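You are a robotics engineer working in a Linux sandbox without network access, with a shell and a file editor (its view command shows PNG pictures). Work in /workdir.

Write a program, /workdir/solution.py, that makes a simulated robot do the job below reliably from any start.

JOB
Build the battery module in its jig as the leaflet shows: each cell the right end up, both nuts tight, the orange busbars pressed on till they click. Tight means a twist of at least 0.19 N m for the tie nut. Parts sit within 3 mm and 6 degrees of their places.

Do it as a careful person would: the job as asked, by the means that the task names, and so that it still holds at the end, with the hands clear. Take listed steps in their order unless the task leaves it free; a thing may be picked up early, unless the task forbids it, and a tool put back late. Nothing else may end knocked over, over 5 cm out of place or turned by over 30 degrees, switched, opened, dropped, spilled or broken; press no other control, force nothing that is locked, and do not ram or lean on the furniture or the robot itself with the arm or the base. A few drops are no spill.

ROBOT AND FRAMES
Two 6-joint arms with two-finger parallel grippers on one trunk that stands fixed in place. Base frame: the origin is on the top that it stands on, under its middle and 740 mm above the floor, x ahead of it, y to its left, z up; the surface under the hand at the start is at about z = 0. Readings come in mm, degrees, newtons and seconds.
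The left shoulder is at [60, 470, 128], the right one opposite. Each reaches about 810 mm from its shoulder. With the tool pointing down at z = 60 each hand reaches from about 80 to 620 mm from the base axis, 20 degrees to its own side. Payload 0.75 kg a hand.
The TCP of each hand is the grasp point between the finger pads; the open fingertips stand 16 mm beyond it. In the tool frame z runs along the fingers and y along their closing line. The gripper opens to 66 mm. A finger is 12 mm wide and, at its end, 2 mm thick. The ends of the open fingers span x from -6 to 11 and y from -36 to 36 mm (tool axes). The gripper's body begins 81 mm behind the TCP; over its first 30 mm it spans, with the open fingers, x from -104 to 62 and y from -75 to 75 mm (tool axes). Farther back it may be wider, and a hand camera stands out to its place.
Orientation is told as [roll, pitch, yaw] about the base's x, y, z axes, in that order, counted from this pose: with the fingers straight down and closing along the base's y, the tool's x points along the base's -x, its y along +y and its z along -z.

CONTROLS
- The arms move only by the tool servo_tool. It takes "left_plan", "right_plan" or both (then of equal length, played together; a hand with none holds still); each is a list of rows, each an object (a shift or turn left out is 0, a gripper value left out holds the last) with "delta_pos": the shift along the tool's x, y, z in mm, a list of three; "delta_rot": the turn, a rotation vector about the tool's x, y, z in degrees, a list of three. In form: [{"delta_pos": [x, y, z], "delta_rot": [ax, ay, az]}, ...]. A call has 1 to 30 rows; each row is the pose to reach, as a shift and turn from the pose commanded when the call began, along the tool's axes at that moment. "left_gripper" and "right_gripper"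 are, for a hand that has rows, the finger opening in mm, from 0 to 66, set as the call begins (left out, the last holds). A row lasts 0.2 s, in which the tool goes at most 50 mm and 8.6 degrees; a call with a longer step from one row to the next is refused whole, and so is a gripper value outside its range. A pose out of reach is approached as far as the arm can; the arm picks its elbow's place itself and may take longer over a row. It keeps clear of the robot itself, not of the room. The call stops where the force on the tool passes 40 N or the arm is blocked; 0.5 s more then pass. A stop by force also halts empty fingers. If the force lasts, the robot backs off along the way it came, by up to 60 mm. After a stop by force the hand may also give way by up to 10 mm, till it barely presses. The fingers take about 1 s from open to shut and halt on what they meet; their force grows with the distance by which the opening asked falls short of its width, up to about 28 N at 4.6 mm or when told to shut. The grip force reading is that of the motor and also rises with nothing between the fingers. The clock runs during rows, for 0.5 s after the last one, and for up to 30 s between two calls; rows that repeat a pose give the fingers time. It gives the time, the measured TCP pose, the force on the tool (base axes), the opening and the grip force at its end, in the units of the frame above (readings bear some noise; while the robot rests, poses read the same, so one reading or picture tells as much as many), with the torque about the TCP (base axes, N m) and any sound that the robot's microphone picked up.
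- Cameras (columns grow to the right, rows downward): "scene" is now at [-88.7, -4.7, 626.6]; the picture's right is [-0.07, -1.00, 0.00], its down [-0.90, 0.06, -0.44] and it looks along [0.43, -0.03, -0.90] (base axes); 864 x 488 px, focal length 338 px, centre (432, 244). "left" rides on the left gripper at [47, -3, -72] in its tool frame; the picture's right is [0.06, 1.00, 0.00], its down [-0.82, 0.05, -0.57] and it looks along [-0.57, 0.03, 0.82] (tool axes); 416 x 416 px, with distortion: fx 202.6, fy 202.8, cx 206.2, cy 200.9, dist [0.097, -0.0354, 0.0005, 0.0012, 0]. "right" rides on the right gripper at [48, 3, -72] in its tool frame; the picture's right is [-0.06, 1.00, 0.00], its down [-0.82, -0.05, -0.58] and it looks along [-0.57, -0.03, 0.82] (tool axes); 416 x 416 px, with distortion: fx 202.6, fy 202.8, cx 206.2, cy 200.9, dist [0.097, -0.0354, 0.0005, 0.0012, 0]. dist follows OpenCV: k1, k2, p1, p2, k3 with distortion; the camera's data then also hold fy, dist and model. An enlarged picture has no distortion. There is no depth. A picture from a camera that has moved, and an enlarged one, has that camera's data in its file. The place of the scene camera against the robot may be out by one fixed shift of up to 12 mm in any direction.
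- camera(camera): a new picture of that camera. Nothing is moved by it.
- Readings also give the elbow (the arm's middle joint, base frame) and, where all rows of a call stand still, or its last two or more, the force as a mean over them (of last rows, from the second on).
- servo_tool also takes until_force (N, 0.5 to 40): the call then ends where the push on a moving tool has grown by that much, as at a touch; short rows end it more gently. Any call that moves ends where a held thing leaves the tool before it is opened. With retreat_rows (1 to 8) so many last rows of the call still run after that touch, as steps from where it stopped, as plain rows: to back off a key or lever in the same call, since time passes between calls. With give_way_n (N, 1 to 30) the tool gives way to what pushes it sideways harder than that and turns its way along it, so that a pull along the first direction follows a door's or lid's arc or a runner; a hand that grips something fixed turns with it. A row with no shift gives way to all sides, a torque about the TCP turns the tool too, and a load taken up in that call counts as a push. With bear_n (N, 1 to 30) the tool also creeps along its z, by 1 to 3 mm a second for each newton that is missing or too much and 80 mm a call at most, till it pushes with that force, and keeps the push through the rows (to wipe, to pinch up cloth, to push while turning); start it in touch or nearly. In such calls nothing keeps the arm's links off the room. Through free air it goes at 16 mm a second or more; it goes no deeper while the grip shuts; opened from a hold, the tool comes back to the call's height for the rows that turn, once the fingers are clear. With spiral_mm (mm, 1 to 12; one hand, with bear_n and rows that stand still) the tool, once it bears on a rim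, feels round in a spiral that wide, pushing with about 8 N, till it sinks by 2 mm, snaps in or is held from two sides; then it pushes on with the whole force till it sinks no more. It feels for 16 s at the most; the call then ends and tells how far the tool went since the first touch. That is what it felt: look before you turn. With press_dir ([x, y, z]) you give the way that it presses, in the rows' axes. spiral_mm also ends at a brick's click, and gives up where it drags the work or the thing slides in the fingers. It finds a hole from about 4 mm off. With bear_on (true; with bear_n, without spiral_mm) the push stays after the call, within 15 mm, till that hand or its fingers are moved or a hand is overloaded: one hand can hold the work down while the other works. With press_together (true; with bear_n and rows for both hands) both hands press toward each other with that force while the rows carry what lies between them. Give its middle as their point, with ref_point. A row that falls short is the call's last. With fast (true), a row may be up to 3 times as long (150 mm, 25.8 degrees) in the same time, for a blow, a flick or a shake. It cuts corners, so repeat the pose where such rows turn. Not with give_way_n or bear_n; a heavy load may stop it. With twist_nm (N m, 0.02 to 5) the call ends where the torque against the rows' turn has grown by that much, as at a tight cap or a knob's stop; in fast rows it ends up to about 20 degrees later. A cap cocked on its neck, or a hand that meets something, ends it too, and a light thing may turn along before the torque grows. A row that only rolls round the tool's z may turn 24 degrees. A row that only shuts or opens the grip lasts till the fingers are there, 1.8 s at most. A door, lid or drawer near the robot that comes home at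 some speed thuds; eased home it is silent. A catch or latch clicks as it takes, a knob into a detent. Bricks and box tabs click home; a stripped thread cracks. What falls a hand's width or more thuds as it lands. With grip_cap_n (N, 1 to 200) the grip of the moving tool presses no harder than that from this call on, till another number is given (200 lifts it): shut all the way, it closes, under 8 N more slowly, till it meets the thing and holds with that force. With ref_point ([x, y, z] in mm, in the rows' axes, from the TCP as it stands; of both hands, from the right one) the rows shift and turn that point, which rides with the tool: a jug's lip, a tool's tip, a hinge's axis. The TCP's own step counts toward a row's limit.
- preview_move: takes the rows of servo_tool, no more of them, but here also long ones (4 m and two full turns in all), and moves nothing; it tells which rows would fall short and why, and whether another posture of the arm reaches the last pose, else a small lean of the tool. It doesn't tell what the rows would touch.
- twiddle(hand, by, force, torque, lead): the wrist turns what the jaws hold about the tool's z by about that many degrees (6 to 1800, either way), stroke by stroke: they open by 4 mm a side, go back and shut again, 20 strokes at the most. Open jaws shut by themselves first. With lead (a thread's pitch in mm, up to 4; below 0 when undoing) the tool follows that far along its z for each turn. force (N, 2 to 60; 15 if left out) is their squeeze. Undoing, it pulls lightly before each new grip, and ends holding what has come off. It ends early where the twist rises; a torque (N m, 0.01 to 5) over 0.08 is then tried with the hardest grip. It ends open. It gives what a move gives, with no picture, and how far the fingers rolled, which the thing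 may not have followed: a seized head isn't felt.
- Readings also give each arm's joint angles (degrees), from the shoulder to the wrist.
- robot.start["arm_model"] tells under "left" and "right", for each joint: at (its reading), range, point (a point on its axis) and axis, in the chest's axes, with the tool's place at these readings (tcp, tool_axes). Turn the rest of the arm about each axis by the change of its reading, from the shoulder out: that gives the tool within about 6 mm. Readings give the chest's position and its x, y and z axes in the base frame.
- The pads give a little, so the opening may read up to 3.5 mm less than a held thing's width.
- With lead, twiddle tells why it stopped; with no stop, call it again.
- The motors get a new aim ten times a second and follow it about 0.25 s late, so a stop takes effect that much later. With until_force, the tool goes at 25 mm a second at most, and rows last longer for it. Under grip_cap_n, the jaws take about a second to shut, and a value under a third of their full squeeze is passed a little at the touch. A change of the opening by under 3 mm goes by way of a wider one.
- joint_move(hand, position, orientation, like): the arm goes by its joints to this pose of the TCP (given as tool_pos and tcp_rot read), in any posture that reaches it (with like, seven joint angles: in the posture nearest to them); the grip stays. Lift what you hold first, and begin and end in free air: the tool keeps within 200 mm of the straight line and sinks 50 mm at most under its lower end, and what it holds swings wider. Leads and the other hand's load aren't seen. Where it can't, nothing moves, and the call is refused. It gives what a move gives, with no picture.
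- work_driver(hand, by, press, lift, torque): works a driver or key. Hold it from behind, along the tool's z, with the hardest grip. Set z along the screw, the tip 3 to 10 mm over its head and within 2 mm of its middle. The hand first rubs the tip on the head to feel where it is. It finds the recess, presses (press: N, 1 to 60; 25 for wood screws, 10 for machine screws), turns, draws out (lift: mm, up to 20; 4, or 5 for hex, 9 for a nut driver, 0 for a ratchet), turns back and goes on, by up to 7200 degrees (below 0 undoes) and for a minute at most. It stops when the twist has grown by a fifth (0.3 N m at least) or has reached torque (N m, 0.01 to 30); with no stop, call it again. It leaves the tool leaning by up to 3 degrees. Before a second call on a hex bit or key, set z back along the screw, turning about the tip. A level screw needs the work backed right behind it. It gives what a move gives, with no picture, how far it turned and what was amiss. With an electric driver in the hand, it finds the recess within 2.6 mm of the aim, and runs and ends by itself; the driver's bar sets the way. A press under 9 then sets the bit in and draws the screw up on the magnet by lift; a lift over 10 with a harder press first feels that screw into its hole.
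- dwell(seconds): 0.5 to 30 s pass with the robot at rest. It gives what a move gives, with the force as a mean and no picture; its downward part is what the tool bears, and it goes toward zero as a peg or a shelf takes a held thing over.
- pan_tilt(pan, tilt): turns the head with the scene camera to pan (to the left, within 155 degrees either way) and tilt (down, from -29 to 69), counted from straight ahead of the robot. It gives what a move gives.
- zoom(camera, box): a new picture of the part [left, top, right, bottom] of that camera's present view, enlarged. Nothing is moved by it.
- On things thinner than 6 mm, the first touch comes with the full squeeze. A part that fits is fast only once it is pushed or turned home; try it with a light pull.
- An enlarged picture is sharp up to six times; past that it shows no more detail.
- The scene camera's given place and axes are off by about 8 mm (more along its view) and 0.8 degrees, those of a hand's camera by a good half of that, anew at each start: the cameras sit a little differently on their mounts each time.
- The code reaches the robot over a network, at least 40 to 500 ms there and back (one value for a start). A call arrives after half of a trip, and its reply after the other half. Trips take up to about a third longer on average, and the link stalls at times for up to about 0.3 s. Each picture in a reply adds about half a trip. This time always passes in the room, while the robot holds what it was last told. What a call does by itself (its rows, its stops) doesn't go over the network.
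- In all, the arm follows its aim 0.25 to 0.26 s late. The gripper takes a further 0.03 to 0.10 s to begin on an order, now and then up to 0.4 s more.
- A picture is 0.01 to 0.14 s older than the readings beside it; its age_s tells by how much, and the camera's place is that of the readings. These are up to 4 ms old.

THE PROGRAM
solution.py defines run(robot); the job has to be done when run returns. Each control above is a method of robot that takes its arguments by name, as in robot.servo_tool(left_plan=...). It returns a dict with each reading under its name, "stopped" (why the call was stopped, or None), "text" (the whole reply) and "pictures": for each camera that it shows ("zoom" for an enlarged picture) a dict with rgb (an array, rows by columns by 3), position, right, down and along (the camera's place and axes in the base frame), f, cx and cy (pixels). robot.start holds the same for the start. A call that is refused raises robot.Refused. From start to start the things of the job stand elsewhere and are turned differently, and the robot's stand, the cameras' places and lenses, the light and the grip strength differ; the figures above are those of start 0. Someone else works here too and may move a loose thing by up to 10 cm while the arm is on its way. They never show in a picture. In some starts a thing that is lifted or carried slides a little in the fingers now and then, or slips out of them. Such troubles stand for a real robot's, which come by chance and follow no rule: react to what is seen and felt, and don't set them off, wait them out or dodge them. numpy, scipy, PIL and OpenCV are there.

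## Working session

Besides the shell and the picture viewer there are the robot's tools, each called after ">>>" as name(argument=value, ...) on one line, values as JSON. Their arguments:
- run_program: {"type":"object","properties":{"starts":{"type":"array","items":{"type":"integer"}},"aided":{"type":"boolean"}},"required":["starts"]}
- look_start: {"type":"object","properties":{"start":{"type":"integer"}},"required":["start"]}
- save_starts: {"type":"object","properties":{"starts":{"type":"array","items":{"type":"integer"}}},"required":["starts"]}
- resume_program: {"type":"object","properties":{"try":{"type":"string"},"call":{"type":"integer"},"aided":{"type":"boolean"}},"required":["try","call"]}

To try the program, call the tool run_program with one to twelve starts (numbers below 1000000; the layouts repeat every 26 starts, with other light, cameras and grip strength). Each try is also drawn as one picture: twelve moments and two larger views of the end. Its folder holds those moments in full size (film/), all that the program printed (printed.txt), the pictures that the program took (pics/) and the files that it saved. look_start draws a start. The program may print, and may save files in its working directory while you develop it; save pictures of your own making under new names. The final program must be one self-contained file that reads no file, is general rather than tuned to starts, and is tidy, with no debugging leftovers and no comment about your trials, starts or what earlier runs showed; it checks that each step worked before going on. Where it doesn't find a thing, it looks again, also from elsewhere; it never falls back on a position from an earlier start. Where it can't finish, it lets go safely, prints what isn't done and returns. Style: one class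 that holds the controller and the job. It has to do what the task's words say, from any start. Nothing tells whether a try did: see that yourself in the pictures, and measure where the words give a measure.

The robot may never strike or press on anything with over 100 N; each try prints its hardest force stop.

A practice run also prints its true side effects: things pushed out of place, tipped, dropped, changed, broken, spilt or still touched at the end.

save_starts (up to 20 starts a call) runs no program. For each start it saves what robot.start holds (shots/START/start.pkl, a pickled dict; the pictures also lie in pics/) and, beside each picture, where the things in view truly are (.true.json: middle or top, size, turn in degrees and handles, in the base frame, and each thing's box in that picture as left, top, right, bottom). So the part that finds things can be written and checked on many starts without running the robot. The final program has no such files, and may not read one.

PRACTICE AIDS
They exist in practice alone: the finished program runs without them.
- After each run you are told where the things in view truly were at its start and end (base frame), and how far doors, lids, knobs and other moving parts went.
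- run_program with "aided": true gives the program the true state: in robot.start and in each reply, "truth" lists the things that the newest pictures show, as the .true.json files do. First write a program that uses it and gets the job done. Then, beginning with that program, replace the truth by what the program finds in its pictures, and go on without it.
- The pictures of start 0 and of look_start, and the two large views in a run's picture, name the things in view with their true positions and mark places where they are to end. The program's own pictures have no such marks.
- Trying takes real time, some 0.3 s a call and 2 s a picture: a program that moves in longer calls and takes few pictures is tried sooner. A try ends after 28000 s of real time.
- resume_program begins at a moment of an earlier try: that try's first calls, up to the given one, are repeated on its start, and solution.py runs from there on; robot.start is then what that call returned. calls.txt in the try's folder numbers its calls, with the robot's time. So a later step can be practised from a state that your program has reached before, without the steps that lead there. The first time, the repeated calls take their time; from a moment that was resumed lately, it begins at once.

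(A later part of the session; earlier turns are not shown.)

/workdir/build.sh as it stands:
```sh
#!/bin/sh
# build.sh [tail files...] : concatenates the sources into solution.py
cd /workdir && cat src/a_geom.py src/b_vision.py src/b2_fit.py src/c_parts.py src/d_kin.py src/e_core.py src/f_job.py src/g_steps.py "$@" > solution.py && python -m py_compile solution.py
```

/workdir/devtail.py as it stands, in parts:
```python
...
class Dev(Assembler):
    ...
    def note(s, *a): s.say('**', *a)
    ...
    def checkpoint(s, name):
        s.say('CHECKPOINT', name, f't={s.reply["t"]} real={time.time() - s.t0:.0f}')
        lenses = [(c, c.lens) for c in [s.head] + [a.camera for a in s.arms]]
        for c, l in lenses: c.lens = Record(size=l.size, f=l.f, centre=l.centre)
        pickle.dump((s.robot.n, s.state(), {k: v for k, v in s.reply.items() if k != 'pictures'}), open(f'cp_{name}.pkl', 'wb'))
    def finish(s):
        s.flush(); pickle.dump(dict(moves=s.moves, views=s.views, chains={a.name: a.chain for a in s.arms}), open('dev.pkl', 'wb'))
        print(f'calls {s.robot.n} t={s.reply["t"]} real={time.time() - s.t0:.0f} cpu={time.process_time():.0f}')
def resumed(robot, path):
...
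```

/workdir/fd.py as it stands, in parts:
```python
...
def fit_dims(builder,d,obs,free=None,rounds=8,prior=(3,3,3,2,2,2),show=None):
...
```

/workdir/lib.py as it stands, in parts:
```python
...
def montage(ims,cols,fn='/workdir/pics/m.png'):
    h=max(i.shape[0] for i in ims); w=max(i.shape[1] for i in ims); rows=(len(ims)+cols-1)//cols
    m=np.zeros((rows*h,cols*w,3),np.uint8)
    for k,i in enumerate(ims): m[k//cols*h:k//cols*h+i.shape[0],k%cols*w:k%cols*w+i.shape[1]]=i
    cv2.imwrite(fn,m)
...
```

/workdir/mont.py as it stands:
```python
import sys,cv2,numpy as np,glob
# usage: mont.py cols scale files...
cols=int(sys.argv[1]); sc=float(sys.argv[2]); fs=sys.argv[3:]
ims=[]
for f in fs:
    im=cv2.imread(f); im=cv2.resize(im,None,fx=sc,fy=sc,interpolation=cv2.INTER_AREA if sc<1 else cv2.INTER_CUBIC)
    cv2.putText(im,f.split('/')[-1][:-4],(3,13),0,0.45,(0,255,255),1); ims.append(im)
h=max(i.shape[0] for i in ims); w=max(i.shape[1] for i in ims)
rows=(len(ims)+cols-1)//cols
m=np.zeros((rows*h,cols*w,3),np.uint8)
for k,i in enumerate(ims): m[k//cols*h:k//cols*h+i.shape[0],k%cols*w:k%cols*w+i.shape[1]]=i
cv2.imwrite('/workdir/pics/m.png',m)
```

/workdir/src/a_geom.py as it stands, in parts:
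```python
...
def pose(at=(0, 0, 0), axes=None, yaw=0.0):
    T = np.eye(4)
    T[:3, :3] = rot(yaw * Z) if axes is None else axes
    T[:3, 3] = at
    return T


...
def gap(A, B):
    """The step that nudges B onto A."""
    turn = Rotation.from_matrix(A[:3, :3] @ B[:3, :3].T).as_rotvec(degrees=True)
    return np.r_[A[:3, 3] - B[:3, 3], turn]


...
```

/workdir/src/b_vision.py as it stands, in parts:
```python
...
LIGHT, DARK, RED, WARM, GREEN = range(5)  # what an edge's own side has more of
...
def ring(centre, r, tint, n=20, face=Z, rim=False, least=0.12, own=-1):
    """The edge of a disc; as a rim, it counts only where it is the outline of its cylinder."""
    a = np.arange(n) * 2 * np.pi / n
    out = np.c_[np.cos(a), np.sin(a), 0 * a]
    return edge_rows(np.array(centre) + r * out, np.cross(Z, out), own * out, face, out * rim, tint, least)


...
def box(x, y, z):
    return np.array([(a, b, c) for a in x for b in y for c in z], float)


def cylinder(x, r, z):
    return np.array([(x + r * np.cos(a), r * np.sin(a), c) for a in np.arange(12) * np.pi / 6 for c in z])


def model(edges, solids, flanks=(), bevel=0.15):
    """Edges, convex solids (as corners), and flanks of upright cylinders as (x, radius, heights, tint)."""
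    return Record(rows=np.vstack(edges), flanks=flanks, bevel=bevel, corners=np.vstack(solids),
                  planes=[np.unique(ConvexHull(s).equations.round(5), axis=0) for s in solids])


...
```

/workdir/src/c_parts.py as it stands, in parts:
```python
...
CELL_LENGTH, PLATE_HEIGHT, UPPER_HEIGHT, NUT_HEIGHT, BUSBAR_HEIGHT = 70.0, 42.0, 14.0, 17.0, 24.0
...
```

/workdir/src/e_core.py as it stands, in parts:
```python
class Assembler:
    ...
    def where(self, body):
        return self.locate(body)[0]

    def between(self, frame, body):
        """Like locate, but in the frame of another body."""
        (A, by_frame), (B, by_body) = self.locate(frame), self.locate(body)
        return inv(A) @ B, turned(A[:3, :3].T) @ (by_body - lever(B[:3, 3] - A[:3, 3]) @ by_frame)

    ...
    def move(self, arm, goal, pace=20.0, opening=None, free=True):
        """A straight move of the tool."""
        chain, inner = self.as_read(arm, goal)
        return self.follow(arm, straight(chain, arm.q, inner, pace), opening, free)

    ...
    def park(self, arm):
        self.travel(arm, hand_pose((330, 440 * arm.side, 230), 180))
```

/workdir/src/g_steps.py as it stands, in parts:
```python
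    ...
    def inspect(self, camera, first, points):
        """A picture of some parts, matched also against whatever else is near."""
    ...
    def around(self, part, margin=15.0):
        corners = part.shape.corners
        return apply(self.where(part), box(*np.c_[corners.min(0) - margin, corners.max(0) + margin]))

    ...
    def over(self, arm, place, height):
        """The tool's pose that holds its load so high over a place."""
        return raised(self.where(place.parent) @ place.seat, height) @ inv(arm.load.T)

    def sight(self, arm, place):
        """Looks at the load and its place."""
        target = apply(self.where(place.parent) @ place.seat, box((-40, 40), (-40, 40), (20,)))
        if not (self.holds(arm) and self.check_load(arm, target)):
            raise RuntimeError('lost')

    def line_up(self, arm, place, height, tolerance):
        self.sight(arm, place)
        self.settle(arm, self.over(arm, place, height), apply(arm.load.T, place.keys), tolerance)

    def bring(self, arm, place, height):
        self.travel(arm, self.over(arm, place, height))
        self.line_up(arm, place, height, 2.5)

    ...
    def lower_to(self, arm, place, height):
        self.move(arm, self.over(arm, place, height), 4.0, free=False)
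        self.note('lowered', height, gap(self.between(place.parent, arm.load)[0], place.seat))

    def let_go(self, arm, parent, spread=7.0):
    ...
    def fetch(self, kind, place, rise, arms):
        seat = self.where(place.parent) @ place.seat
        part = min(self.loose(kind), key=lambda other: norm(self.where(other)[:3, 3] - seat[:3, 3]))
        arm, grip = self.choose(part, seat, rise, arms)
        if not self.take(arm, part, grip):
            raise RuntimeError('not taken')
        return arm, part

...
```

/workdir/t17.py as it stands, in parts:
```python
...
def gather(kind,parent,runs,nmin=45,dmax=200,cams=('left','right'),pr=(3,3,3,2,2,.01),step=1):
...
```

>>> resume_program(try="023_start1", call=494)

```text
start 1: the program ran to its end; ended at 775 s after 23 calls; force stops 0; side effects: bm nut1 is still touched; picture: runs/024_start1/film.png
truly, at the start (base frame, mm): lower cell holder middle [86.0, -235.0, 47.0], turned -106.0 degrees; cooling plate middle [115.0, 138.0, 21.0], turned -82.0 degrees; upper cell holder middle [308.0, -268.0, 7.0], turned 109.0 degrees; module cell middle [397.0, 362.0, 39.0], turned -77.0 degrees; module cell middle [342.0, 395.0, 39.0], turned -30.0 degrees; module cell middle [362.0, 309.0, 39.0], turned 17.0 degrees; module cell middle [431.0, 415.0, 39.0], turned 64.0 degrees; module cell middle [461.0, 287.0, 39.0], turned 111.0 degrees; module cell middle [371.0, 266.0, 39.0], turned 158.0 degrees; module cell middle [416.0, 276.0, 39.0], turned -155.0 degrees; module cell middle [352.0, 352.0, 39.0], turned -108.0 degrees; module cell middle [406.0, 319.0, 39.0], turned -61.0 degrees; module cell middle [441.0, 372.0, 39.0], turned -14.0 degrees; module cell middle [387.0, 405.0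, 39.0], turned 33.0 degrees; module cell middle [451.0, 329.0, 39.0], turned 80.0 degrees; insulated busbar middle [408.0, 143.0, 17.0], turned -91.0 degrees
truly, at the end (base frame, mm): lower cell holder middle [273.0, 61.0, 57.0], turned -90.0 degrees; cooling plate middle [273.0, 62.0, 53.0], turned -90.0 degrees; upper cell holder middle [274.0, 61.0, 82.0], turned 90.0 degrees; module cell middle [255.0, 125.0, 50.0], turned -3.0 degrees; module cell middle [291.0, -4.0, 49.0], turned -55.0 degrees; module cell middle [255.0, 73.0, 50.0], turned 40.0 degrees; module cell middle [255.0, 21.0, 50.0], turned 110.0 degrees; module cell middle [255.0, -5.0, 50.0], turned 134.0 degrees; module cell middle [255.0, 48.0, 50.0], turned -179.0 degrees; module cell middle [255.0, 99.0, 50.0], turned -36.0 degrees; insulated busbar middle [408.0, 143.0, 17.0], turned -91.0 degrees; insulated busbar middle [407.0, 63.0, 17.0], turned -91.0 degrees; insulated busbar middle [406.0, -17.0, 17.0], turned -91.0 degrees; tie nut middle [274.0, -45.0, 98.0], turned -129.0 degrees; busbar tray middle [407.0, 63.0, 4.0], turned -91.0 degrees; graded cell tray middle [402.0, 341.0, 12.0], turned -77.0 degrees
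0 -29.6 [0.03, -0.02, 0.1] [-1.2, -6.3, 5.9] 23.9 None []
1 -28.0 [-0.09, 0.01, 0.26] [-1.8, -5.4, 3.8] 23.9 None []
2 -25.7 [0.0, 0.02, 0.42] [-2.1, -7.0, 5.2] 23.9 None []
3 -23.4 [0.12, 0.03, 0.41] [-2.2, -8.2, 2.1] 23.9 None []
4 -21.0 [0.1, -0.02, 0.43] [-3.6, -9.6, 1.7] 23.9 None []
5 -18.8 [0.11, 0.0, 0.49] [-4.6, -9.8, 0.9] 23.9 None []
6 -16.1 [0.14, -0.01, 0.47] [-4.1, -11.1, 1.3] 23.9 None []
7 -13.9 [-0.33, 0.12, 0.55] [0.1, -1.4, 8.6] 23.9 None []
8 -10.6 [-0.29, 0.05, 0.32] [-1.4, -4.0, 5.9] 23.6 None []
9 -8.1 [-0.02, -0.04, 0.35] [-3.5, -9.9, 5.0] 23.4 None []
10 -5.7 [-0.12, 0.0, 0.4] [-4.4, -9.0, 5.5] 23.0 None []
11 -3.2 [-0.16, -0.01, 0.41] [-3.6, -9.8, 5.7] 23.0 None []
12 -0.7 [0.05, -0.05, 0.37] [-6.8, -15.3, 2.2] 23.0 None []
13 1.6 [-0.27, 0.24, 0.48] [-2.1, -6.1, 8.1] 22.4 None []
14 3.2 [0.05, 0.01, 0.59] [-7.2, -16.6, 3.6] 22.4 None []
15 5.7 [-0.07, 0.03, 0.58] [-6.3, -14.0, 2.8] 22.4 None []
16 8.4 [-0.2, 0.3, 0.63] [-4.6, -10.3, 7.0] 22.4 None []
17 10.7 [-0.17, 0.34, 0.7] [-2.0, -7.5, 9.0] 22.4 None []
18 12.7 [-0.23, 0.08, 0.68] [-6.4, -11.4, 4.5] 22.4 None []
19 15.3 [-0.21, 0.3, 0.74] [-3.7, -8.3, 7.9] 22.4 None []
20 17.5 [-0.18, -0.02, 0.78] [-6.6, -12.5, 3.0] 22.4 None []
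21 20.2 [-0.19, 0.28, 0.84] [-5.0, -9.9, 6.2] 22.4 None []
[-0.21, 0.27, 0.59]
calls 517 t=774.8 real=38 cpu=0
```

```bash
cd /workdir && cat > t21.py <<'EOF'
from t17 import *
def nut(d):
    edges = [ring((0, 0, 16.7), d['r1'], WARM, 36, rim=True), ring((0, 0, d['z0']), d['r0'], WARM, 36, -Z, True), ring((0, 0, d['zh']), d['rh'], DARK, 12)]
    return model(edges, [cylinder(0, 12.7, (5.5, 16.5))], [(0, d['R'], np.arange(6.5, 16, 1.5), WARM)])
R=['023_start1']
o=gather('nut','upper',R,nmin=30,pr=(1,1,1,.1,.1,.01),step=2)+gather('nut',None,R,nmin=30,pr=(1,1,1,.1,.1,.01))+gather('nut','tool',R,nmin=30,pr=(1,1,1,1,1,.01)); print(len(o))
d,a=fit_dims(nut,dict(r1=12.8,r0=12.8,z0=5.3,rh=4.4,zh=17,R=12.9),o,free=['r1','z0','rh','zh','R'],show=[0,3,7,8,9,10,11])
montage(a,4)
EOF
python t21.py
cat > x3.py <<'EOF'
def run(robot):
    s = resumed(robot, '/workdir/runs/018_start1/cp_upper.pkl')
    try:
        sign = -np.sign(s.where(s.upper)[1, 0])
        for x in (52, 0):
            place = Record(parent=s.upper, seat=pose((x * sign, 0, UPPER_HEIGHT - 5)), keys=box((-13, 13), (-18, 18), (0,)))
            arm, part = s.fetch('busbar', place, 30, s.arms)
            s.bring(arm, place, 30)
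            s.move(arm, s.over(arm, place, 9), 12.0)
            s.line_up(arm, place, 9, 0.7)
            s.checkpoint('bus_over%d' % x)
            for h in (4, 1, -3, -8, -14, -20, -26, -32):
                s.lower_to(arm, place, h)
                if 'heard' in s.reply['text'] or s.reply['stopped']: print(h, s.reply['text'].split('\n')[-3:]); break
            s.sight(arm, place)
            s.note('pressed', gap(s.between(place.parent, part)[0], place.seat))
            s.move(arm, s.where(arm.tool), free=False)
            s.let_go(arm, s.upper)
            s.inspect(arm.camera, [s.upper, part], s.around(part, 40))
            s.note('verified', gap(part.T, place.seat))
            s.park(arm)
            s.inspect(s.head, [s.upper, part], s.around(s.jig, 40))
            s.note('verified', gap(part.T, place.seat))
    finally:
        s.finish()
EOF
./build.sh devtail.py x3.py
```

```text
12
{'r1': (12.68, 0.04), 'z0': (6.33, 0.16), 'rh': (3.54, 0.02), 'zh': (16.08, 0.09), 'R': (12.7, 0.04)} share [0.71 0.89 0.94] 12
```

View /workdir/pics/m.png

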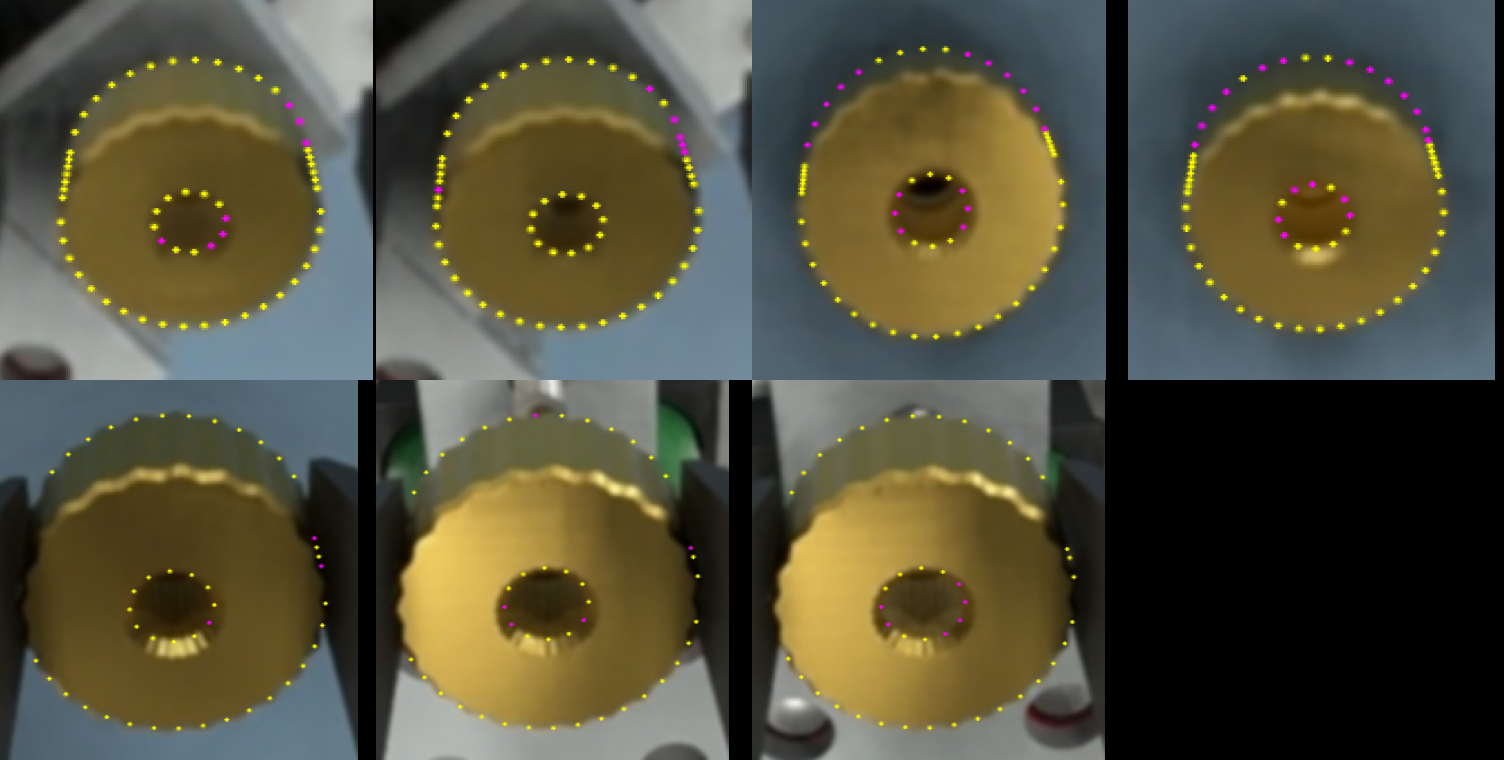

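>>> resume_program(try="018_start1", call=399)

```text
start 1: the program ran to its end; ended at 690 s after 55 calls; force stops 0; side effects: none; picture: runs/025_start1/film.png
truly, at the start (base frame, mm): lower cell holder middle [86.0, -235.0, 47.0], turned -106.0 degrees; cooling plate middle [115.0, 138.0, 21.0], turned -82.0 degrees; upper cell holder middle [308.0, -268.0, 7.0], turned 109.0 degrees; module cell middle [397.0, 362.0, 39.0], turned -77.0 degrees; module cell middle [342.0, 395.0, 39.0], turned -30.0 degrees; module cell middle [362.0, 309.0, 39.0], turned 17.0 degrees; module cell middle [431.0, 415.0, 39.0], turned 64.0 degrees; module cell middle [461.0, 287.0, 39.0], turned 111.0 degrees; module cell middle [371.0, 266.0, 39.0], turned 158.0 degrees; module cell middle [416.0, 276.0, 39.0], turned -155.0 degrees; module cell middle [352.0, 352.0, 39.0], turned -108.0 degrees; module cell middle [406.0, 319.0, 39.0], turned -61.0 degrees; module cell middle [441.0, 372.0, 39.0], turned -14.0 degrees; module cell middle [387.0, 405.0, 39.0], turned 33.0 degrees; module cell middle [451.0, 329.0, 39.0], turned 80.0 degrees; insulated busbar middle [408.0, 143.0, 17.0], turned -91.0 degrees
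truly, at the end (base frame, mm): lower cell holder middle [272.0, 60.0, 57.0], turned -90.0 degrees; cooling plate middle [273.0, 61.0, 53.0], turned -90.0 degrees; upper cell holder middle [272.0, 60.0, 82.0], turned 90.0 degrees; module cell middle [254.0, 125.0, 49.0], turned -2.0 degrees; module cell middle [290.0, 99.0, 49.0], turned -24.0 degrees; module cell middle [254.0, 73.0, 49.0], turned 40.0 degrees; module cell middle [255.0, 21.0, 49.0], turned 110.0 degrees; module cell middle [255.0, -5.0, 49.0], turned 134.0 degrees; module cell middle [254.0, 47.0, 49.0], turned -178.0 degrees; module cell middle [291.0, 125.0, 49.0], turned -81.0 degrees; module cell middle [254.0, 99.0, 49.0], turned -35.0 degrees; insulated busbar middle [408.0, 143.0, 17.0], turned -91.0 degrees; insulated busbar middle [272.0, 60.0, 97.0], turned -90.0 degrees; insulated busbar middle [273.0, 8.0, 97.0], turned -90.0 degrees; tie nut middle [438.0, -153.0, 9.0], turned -115.0 degrees; tie nut middle [517.0, -218.0, 9.0], turned 17.0 degrees
-3 ['chest axes: [[1.0, 0.0, 0.0001], [0.0, 1.0, 0.0], [-0.0001, 0.0, 1.0]]', 'head pan, tilt: [-0.1, 62.0]', 'heard: snap']
-8 ['chest axes: [[1.0, 0.0, 0.0001], [0.0, 1.0, 0.0], [-0.0001, 0.0, 1.0]]', 'head pan, tilt: [-0.1, 62.0]', 'heard: snap']
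calls 454 t=689.9 real=64 cpu=4
```

```bash
cd /workdir && grep -v "sees \(plus\|minus\|jig\|lower\|nut\|plate\)" runs/025_start1/log.txt | cut -c1-170; python mont.py 4 0.55 $(ls runs/025_start1/v/* | sed -n '2,9p')
```

```text
[399] ** choice busbar right 5.9 180 [ -1.44   0.    28.21   9.42  -0.   179.75]
[401] r move to [410.1 -15.7  98.9] err=[0.17 0.09 2.25 0.22 0.05 0.29] F=[10.2, 12.9, 1.9] g=46.9 
[402]    r sees busbar31 ok n=138 share=0.99 surp=2.6 step=[-2.34  0.73  0.44 -0.31  0.29 -0.04]
[402]    r sees busbar29 ok n=119 share=0.95 surp=3.4 step=[-1.42  0.11  0.05 -0.19 -0.19  0.21]
[402]    r sees busbar30 ok n=138 share=1.00 surp=4.9 step=[-1.21  0.39  0.37 -0.46  0.   -0.04]
[403] r move to [410.8 -17.2  51.2] err=[ 1.38 -1.83 -0.55 -0.06 -0.05 -0.02] F=[1.3, 2.1, 3.5] g=46.9 
[404]    r sees busbar31 ok n=132 share=1.00 surp=1.4 step=[-0.39  0.05  0.53 -0.22 -0.06 -0.01]
[404]    r sees busbar29 ok n=119 share=0.95 surp=2.4 step=[-0.54  0.26  0.79  0.03  0.01  0.  ]
[404]    r sees busbar30 ok n=119 share=0.98 surp=3.9 step=[-0.99  0.16  0.39 -0.1  -0.04 -0.08]
[405] r move to [408.7 -15.7  50.8] err=[-0.87  0.01 -1.   -0.12  0.18  0.11] F=[3.5, 2.8, -3.2] g=46.9 
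[406] r move to [409.9 -16.   52.6] err=[ 0.31 -0.28  0.8  -0.11 -0.13 -0.31] F=[3.1, 4.5, -3.8] g=46.9 
[407] r move (contact) to [409.5 -15.1  31.7] err=[ 0.06  0.58 -0.09 -0.13  0.07  0.21] F=[2.0, 2.9, 2.8] g=46.9 
[408] ** gripped 34.7 25.7 [ 0.04  0.28 -1.07 -0.16  0.03  0.2 ]
[409] r move (contact) to [409.6 -15.2  74.7] err=[ 0.18  0.14 -1.1  -0.1   0.1  -0.4 ] F=[-0.1, -0.4, -5.0] g=34.7 
[410]    r sees busbar31 ok n=90 share=0.93 surp=1.3 step=[ 0.05 -0.99 -0.68 -0.49  0.22  0.21]
[410]    r sees busbar30 ok n=99 share=1.00 surp=4.0 step=[-1.54  0.16  0.04  0.09 -0.03  0.16]
[410] ** in hand [  5.49  -0.03  27.42   9.95   0.28 179.72] 34.7
[411] r move to [272.4  14.  136. ] err=[-0.97  2.82 -7.   -0.74  0.63  0.18] F=[3.1, 7.3, 2.8] g=34.7 
[412]    r sees busbar31 ok n=92 share=1.00 surp=0.6 step=[-0.01  0.23 -0.13  0.19 -0.11 -0.05]
[412]    r sees upper15 ok n=207 share=0.86 surp=2.3 step=[ 0.81 -0.37 -0.14  0.37  0.13  0.15]
[412] ** in hand [   5.29   -0.03   27.56   -9.66   -0.1  -179.7 ] 34.7
[413] r move to [275.   11.5 142.8] err=[ 0.17  1.05  0.01  0.05 -0.05 -0.07] F=[6.7, 15.0, 2.1] g=34.7 
[414] r move to [274.9  10.9 122. ] err=[ 0.05  0.47  0.3   0.05  0.14 -0.25] F=[0.9, 3.1, 4.1] g=34.7 
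[415]    r sees busbar31 ok n=92 share=0.97 surp=0.3 step=[-0.    0.04 -0.06 -0.09 -0.09 -0.02]
[415]    r sees upper15 ok n=208 share=0.93 surp=0.9 step=[ 0.21 -0.12 -0.07  0.07 -0.04  0.  ]
[415] ** in hand [   5.27   -0.03   27.61   -9.79    0.03 -179.67] 34.7
[416] r move to [275.2  10.9 121.6] err=[ 0.36  0.54 -0.09 -0.18 -0.17  0.01] F=[5.6, 10.6, 0.1] g=34.7 
[416] CHECKPOINT bus_over52 t=637.6 real=17
[417] r move (contact) to [274.8   9.8 115.7] err=[-0.05 -0.58 -0.99  0.11 -0.06  0.12] F=[5.2, 14.1, 0.4] g=34.7 
[417] ** lowered 4 [ 0.54 -0.04  3.01  0.06  0.11  0.12]
[418] r move (contact) to [275.2  10.8 114.2] err=[ 0.35  0.4   0.51  0.11 -0.06  0.12] F=[-5.5, -11.8, -2.5] g=34.7 
[418] ** lowered 1 [-0.45  0.38  1.51  0.06  0.11  0.12]
[419] r move (contact) to [274.9  10.5 111.3] err=[ 0.05  0.19  1.61  0.22 -0.15  0.11] F=[3.5, 6.8, 11.8] g=34.7 
[419] ** lowered -3 [-0.3   0.14 -1.39  0.16  0.22  0.11]
[420]    r sees busbar31 ok n=63 share=1.00 surp=1.2 step=[ 0.03 -0.35  0.16 -0.69 -0.18 -0.07]
[420]    r sees upper15 ok n=239 share=0.90 surp=1.4 step=[ 0.15 -0.27  0.16  0.09 -0.09  0.02]
[420] ** in hand [   5.58   -0.06   27.44  -10.87    0.29 -179.55] 34.7
[420] ** pressed [-0.49  0.15 -1.03  0.34 -0.55  0.  ]
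[421] r move (contact) to [275.   10.7 111.2] err=[ 0.05 -0.38 -0.25 -0.08 -0.06  0.1 ] F=[0.9, 2.7, -1.5] g=34.7 
[423] r move (contact) to [274.7  10.  156.3] err=[-0.56 -0.64  0.    0.1   0.01  0.19] F=[0.1, -0.8, -5.6] g=43.0 
[424]    r sees upper15 ok n=282 share=0.63 surp=0.6 step=[-0.12 -0.23  0.16 -0.03  0.01  0.08]
[424]    r sees busbar31 ok n=109 share=1.00 surp=0.7 step=[-0.5   0.36 -0.31 -0.01 -0.25 -0.2 ]
[424] ** verified [-0.41  0.18 -1.52  0.81 -0.44 -0.05]
[425] r move to [ 332.1 -438.8  228.5] err=[ 2.31  1.23 -1.49  0.    0.33  0.56] F=[4.6, 1.2, -0.2] g=43.0 
[426]    s sees upper15 ok n=280 share=0.96 surp=1.4 step=[-0.23  0.61 -0.16 -0.11  0.04 -0.05]
[426]    s sees busbar31 ok n=74 share=0.85 surp=2.0 step=[ 0.38 -0.14  1.03  0.34  0.55  0.07]
[426]    s sees busbar29 ok n=65 share=0.98 surp=2.8 step=[-0.84 -0.57 -1.26  0.15  0.01 -0.03]
[426]    s sees busbar30 ok n=67 share=0.97 surp=1.0 step=[-0.31  0.15 -0.49 -0.02  0.01  0.02]
[426] ** verified [-0.16  0.26 -0.71  0.37 -0.11  0.03]
[426] ** choice busbar left 1.4 180 [ 2.5 -0.  28.   0.   0.  -0. ]
[427] l move to [412.1  62.8  95.9] err=[ 1.5   1.21 -1.11 -0.02  0.16 -0.12] F=[-2.5, 2.2, 1.2] g=47.4 
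[428]    l sees busbar30 ok n=138 share=0.99 surp=2.4 step=[-1.71  0.59 -0.51  0.29 -0.13 -0.1 ]
[428]    l sees busbar29 ok n=39 share=0.95 surp=2.7 step=[-1.08 -0.23 -1.14 -0.2   0.04  0.11]
[429] l move to [409.9  61.9  54.6] err=[ 0.39  0.04  2.79  0.04 -0.12  0.11] F=[0.7, -1.5, 3.1] g=47.4 
[430]    l sees busbar30 ok n=131 share=0.99 surp=1.7 step=[-0.21 -0.16  0.45  0.24 -0.25  0.05]
[430]    l sees busbar29 ok n=31 share=1.00 surp=1.2 step=[-0.22  0.07 -0.56 -0.09  0.04 -0.03]
[431] l move to [410.6  59.8  53.8] err=[ 0.74 -1.81  1.73 -0.37 -0.26  0.08] F=[2.6, -1.9, 2.5] g=47.4 
[432] l move to [409.3  61.9  51.5] err=[-0.49  0.29 -0.6   0.14  0.12  0.18] F=[4.5, -5.7, 0.8] g=47.4 
[433] l move (contact) to [410.   61.   31.7] err=[ 0.22 -0.56 -0.31  0.05  0.1   0.15] F=[1.5, -1.0, 4.2] g=47.4 
[434] ** gripped 35.1 26.1 [ 1.42 -0.25 -0.52 -0.05 -0.12 -0.05]
[435] l move (contact) to [411.   61.8  74.1] err=[-0.06  0.49 -2.32  0.19  0.12 -0.05] F=[-0.5, 0.4, -4.7] g=35.1 
[436]    l sees busbar30 ok n=97 share=0.96 surp=1.8 step=[ 1.49 -1.14  0.34 -0.51  0.34 -0.15]
[436]    l sees busbar29 ok n=35 share=0.94 surp=1.2 step=[-0.35  0.16 -0.63 -0.09  0.04  0.05]
[436] ** in hand [ 1.65 -0.01 27.2   0.46 -0.46  0.1 ] 35.1
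[437] l move to [276.4  58.2 135.3] err=[ 2.74 -0.24 -5.89  0.48  0.33  0.55] F=[2.2, -2.5, 2.2] g=34.9 
[438]    l sees busbar30 ok n=90 share=0.89 surp=2.8 step=[ 0.07 -0.09 -0.26  1.65 -0.35 -0.02]
[438]    l sees upper15 ok n=99 share=0.56 surp=1.2 step=[-0.09  0.64 -0.2  -0.09 -0.06  0.06]
[438]    l sees busbar31 ok n=82 share=1.00 surp=1.7 step=[ 0.02 -0.38  0.55 -0.05  0.41  0.02]
[438] ** in hand [ 1.63  0.06 27.45  0.11  1.14  0.09] 34.9
[439] l move to [275.3  60.2 142.8] err=[ 1.01  0.97  0.79  0.08 -0.11 -0.13] F=[4.8, -11.0, 1.7] g=34.9 
[440] l move to [274.1  60.  121.8] err=[-0.17  0.75  0.86  0.09  0.18 -0.16] F=[2.1, -2.3, 3.1] g=34.9 
[441]    l sees busbar30 ok n=89 share=0.89 surp=2.5 step=[ 0.07  0.05 -0.34  1.21 -0.5   0.1 ]
[441]    l sees upper15 ok n=98 share=0.58 surp=1.1 step=[-0.22  0.15 -0.01  0.11 -0.01  0.09]
[441]    l sees busbar31 ok n=97 share=0.95 surp=2.1 step=[-0.11 -0.5   0.41  0.05 -0.01  0.04]
[441] ** in hand [ 1.72  0.15 27.76 -0.34  2.32 -0.  ] 34.9
[442] l move to [273.8  60.7 121.6] err=[-0.52  0.94  0.26  0.09 -0.14 -0.05] F=[4.1, -9.2, -0.3] g=34.9 
[443] l move to [274.9  59.7 122. ] err=[ 0.47 -0.06  0.65 -0.21  0.06 -0.06] F=[-4.9, 8.2, -2.0] g=34.9 
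[443] CHECKPOINT bus_over0 t=675.5 real=49
[444] l move (contact) to [274.2  60.2 117. ] err=[-0.22  0.46  0.65 -0.31 -0.14 -0.03] F=[1.3, -0.6, 3.7] g=34.9 
[444] ** lowered 4 [-0.31 -0.19  4.63  0.15 -0.31 -0.03]
[445] l move (contact) to [274.9  58.6 115.4] err=[ 0.48 -1.12  2.04 -0.51 -0.24 -0.02] F=[-1.3, 3.6, 1.4] g=34.9 
[445] ** lowered 1 [ 1.37  0.57  3.02  0.24 -0.51 -0.02]
[446] l move (contact) to [274.9  58.7 112. ] err=[ 0.48 -1.11  2.63 -0.61 -0.24 -0.01] F=[2.1, -5.2, 13.5] g=34.9 
[446] ** lowered -3 [ 1.39  0.6  -0.38  0.25 -0.61 -0.01]
[447] l move (contact) to [274.8  58.1 111.3] err=[ 0.39 -1.69  6.92 -0.71 -0.45  0.12] F=[1.1, -1.7, 16.4] g=34.9 
[447] ** lowered -8 [ 2.02  0.6  -1.1   0.45 -0.71  0.11]
[448]    l sees busbar30 ok n=56 share=0.89 surp=1.7 step=[-0.06  0.2   0.09  1.07  0.24 -0.02]
[448]    l sees upper15 ok n=106 share=0.54 surp=4.6 step=[-0.27  0.97  0.92  0.44  0.25  0.16]
[448]    l sees busbar31 ok n=74 share=0.98 surp=2.0 step=[ 0.24 -0.11 -0.28  0.33  0.1   0.04]
[448] ** in hand [ 1.93  0.1  27.69 -0.14  3.36  0.01] 34.9
[448] ** pressed [ 0.85  0.48 -1.79  0.5  -0.06 -0.  ]
[449] l move (contact) to [274.7  57.6 110.8] err=[ 0.11 -1.6   0.15 -0.07  0.03 -0.02] F=[1.4, -2.8, -0.7] g=34.9 
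[451] l move (contact) to [275.1  58.5 155.4] err=[ 0.18  0.5  -0.52 -0.01 -0.07  0.24] F=[0.5, -0.1, -5.3] g=43.0 
[452]    l sees upper15 ok n=140 share=0.61 surp=1.2 step=[ 0.23  0.09 -0.57  0.01  0.02 -0.06]
[452]    l sees busbar30 ok n=104 share=1.00 surp=2.3 step=[-0.61  1.51 -0.05  1.75 -0.43  0.33]
[452]    l sees busbar31 ok n=107 share=1.00 surp=1.4 step=[-0.16  0.16 -0.35  0.1  -0.02 -0.01]
[452] ** verified [ 0.75  0.26 -1.33  0.88  1.79  0.26]
[453] l move to [331.6 439.6 227.5] err=[ 1.46 -0.03 -2.05  0.01 -0.01 -0.41] F=[3.9, -1.3, 1.2] g=43.0 
[454]    s sees upper15 ok n=212 share=0.97 surp=1.6 step=[-0.07  0.73 -0.27 -0.03 -0.02 -0.11]
[454]    s sees busbar30 ok n=79 share=0.85 surp=3.7 step=[ 0.17  1.32  1.21 -1.26  0.85 -0.37]
[454]    s sees busbar29 ok n=65 share=0.98 surp=2.9 step=[-0.81 -0.68 -1.26  0.14  0.01 -0.03]
[454]    s sees busbar31 ok n=51 share=1.00 surp=1.4 step=[-0.    0.61  0.09 -0.04  0.07 -0.08]
[454] ** verified [ 0.22  0.18 -0.27  0.13  0.62 -0.05]
```

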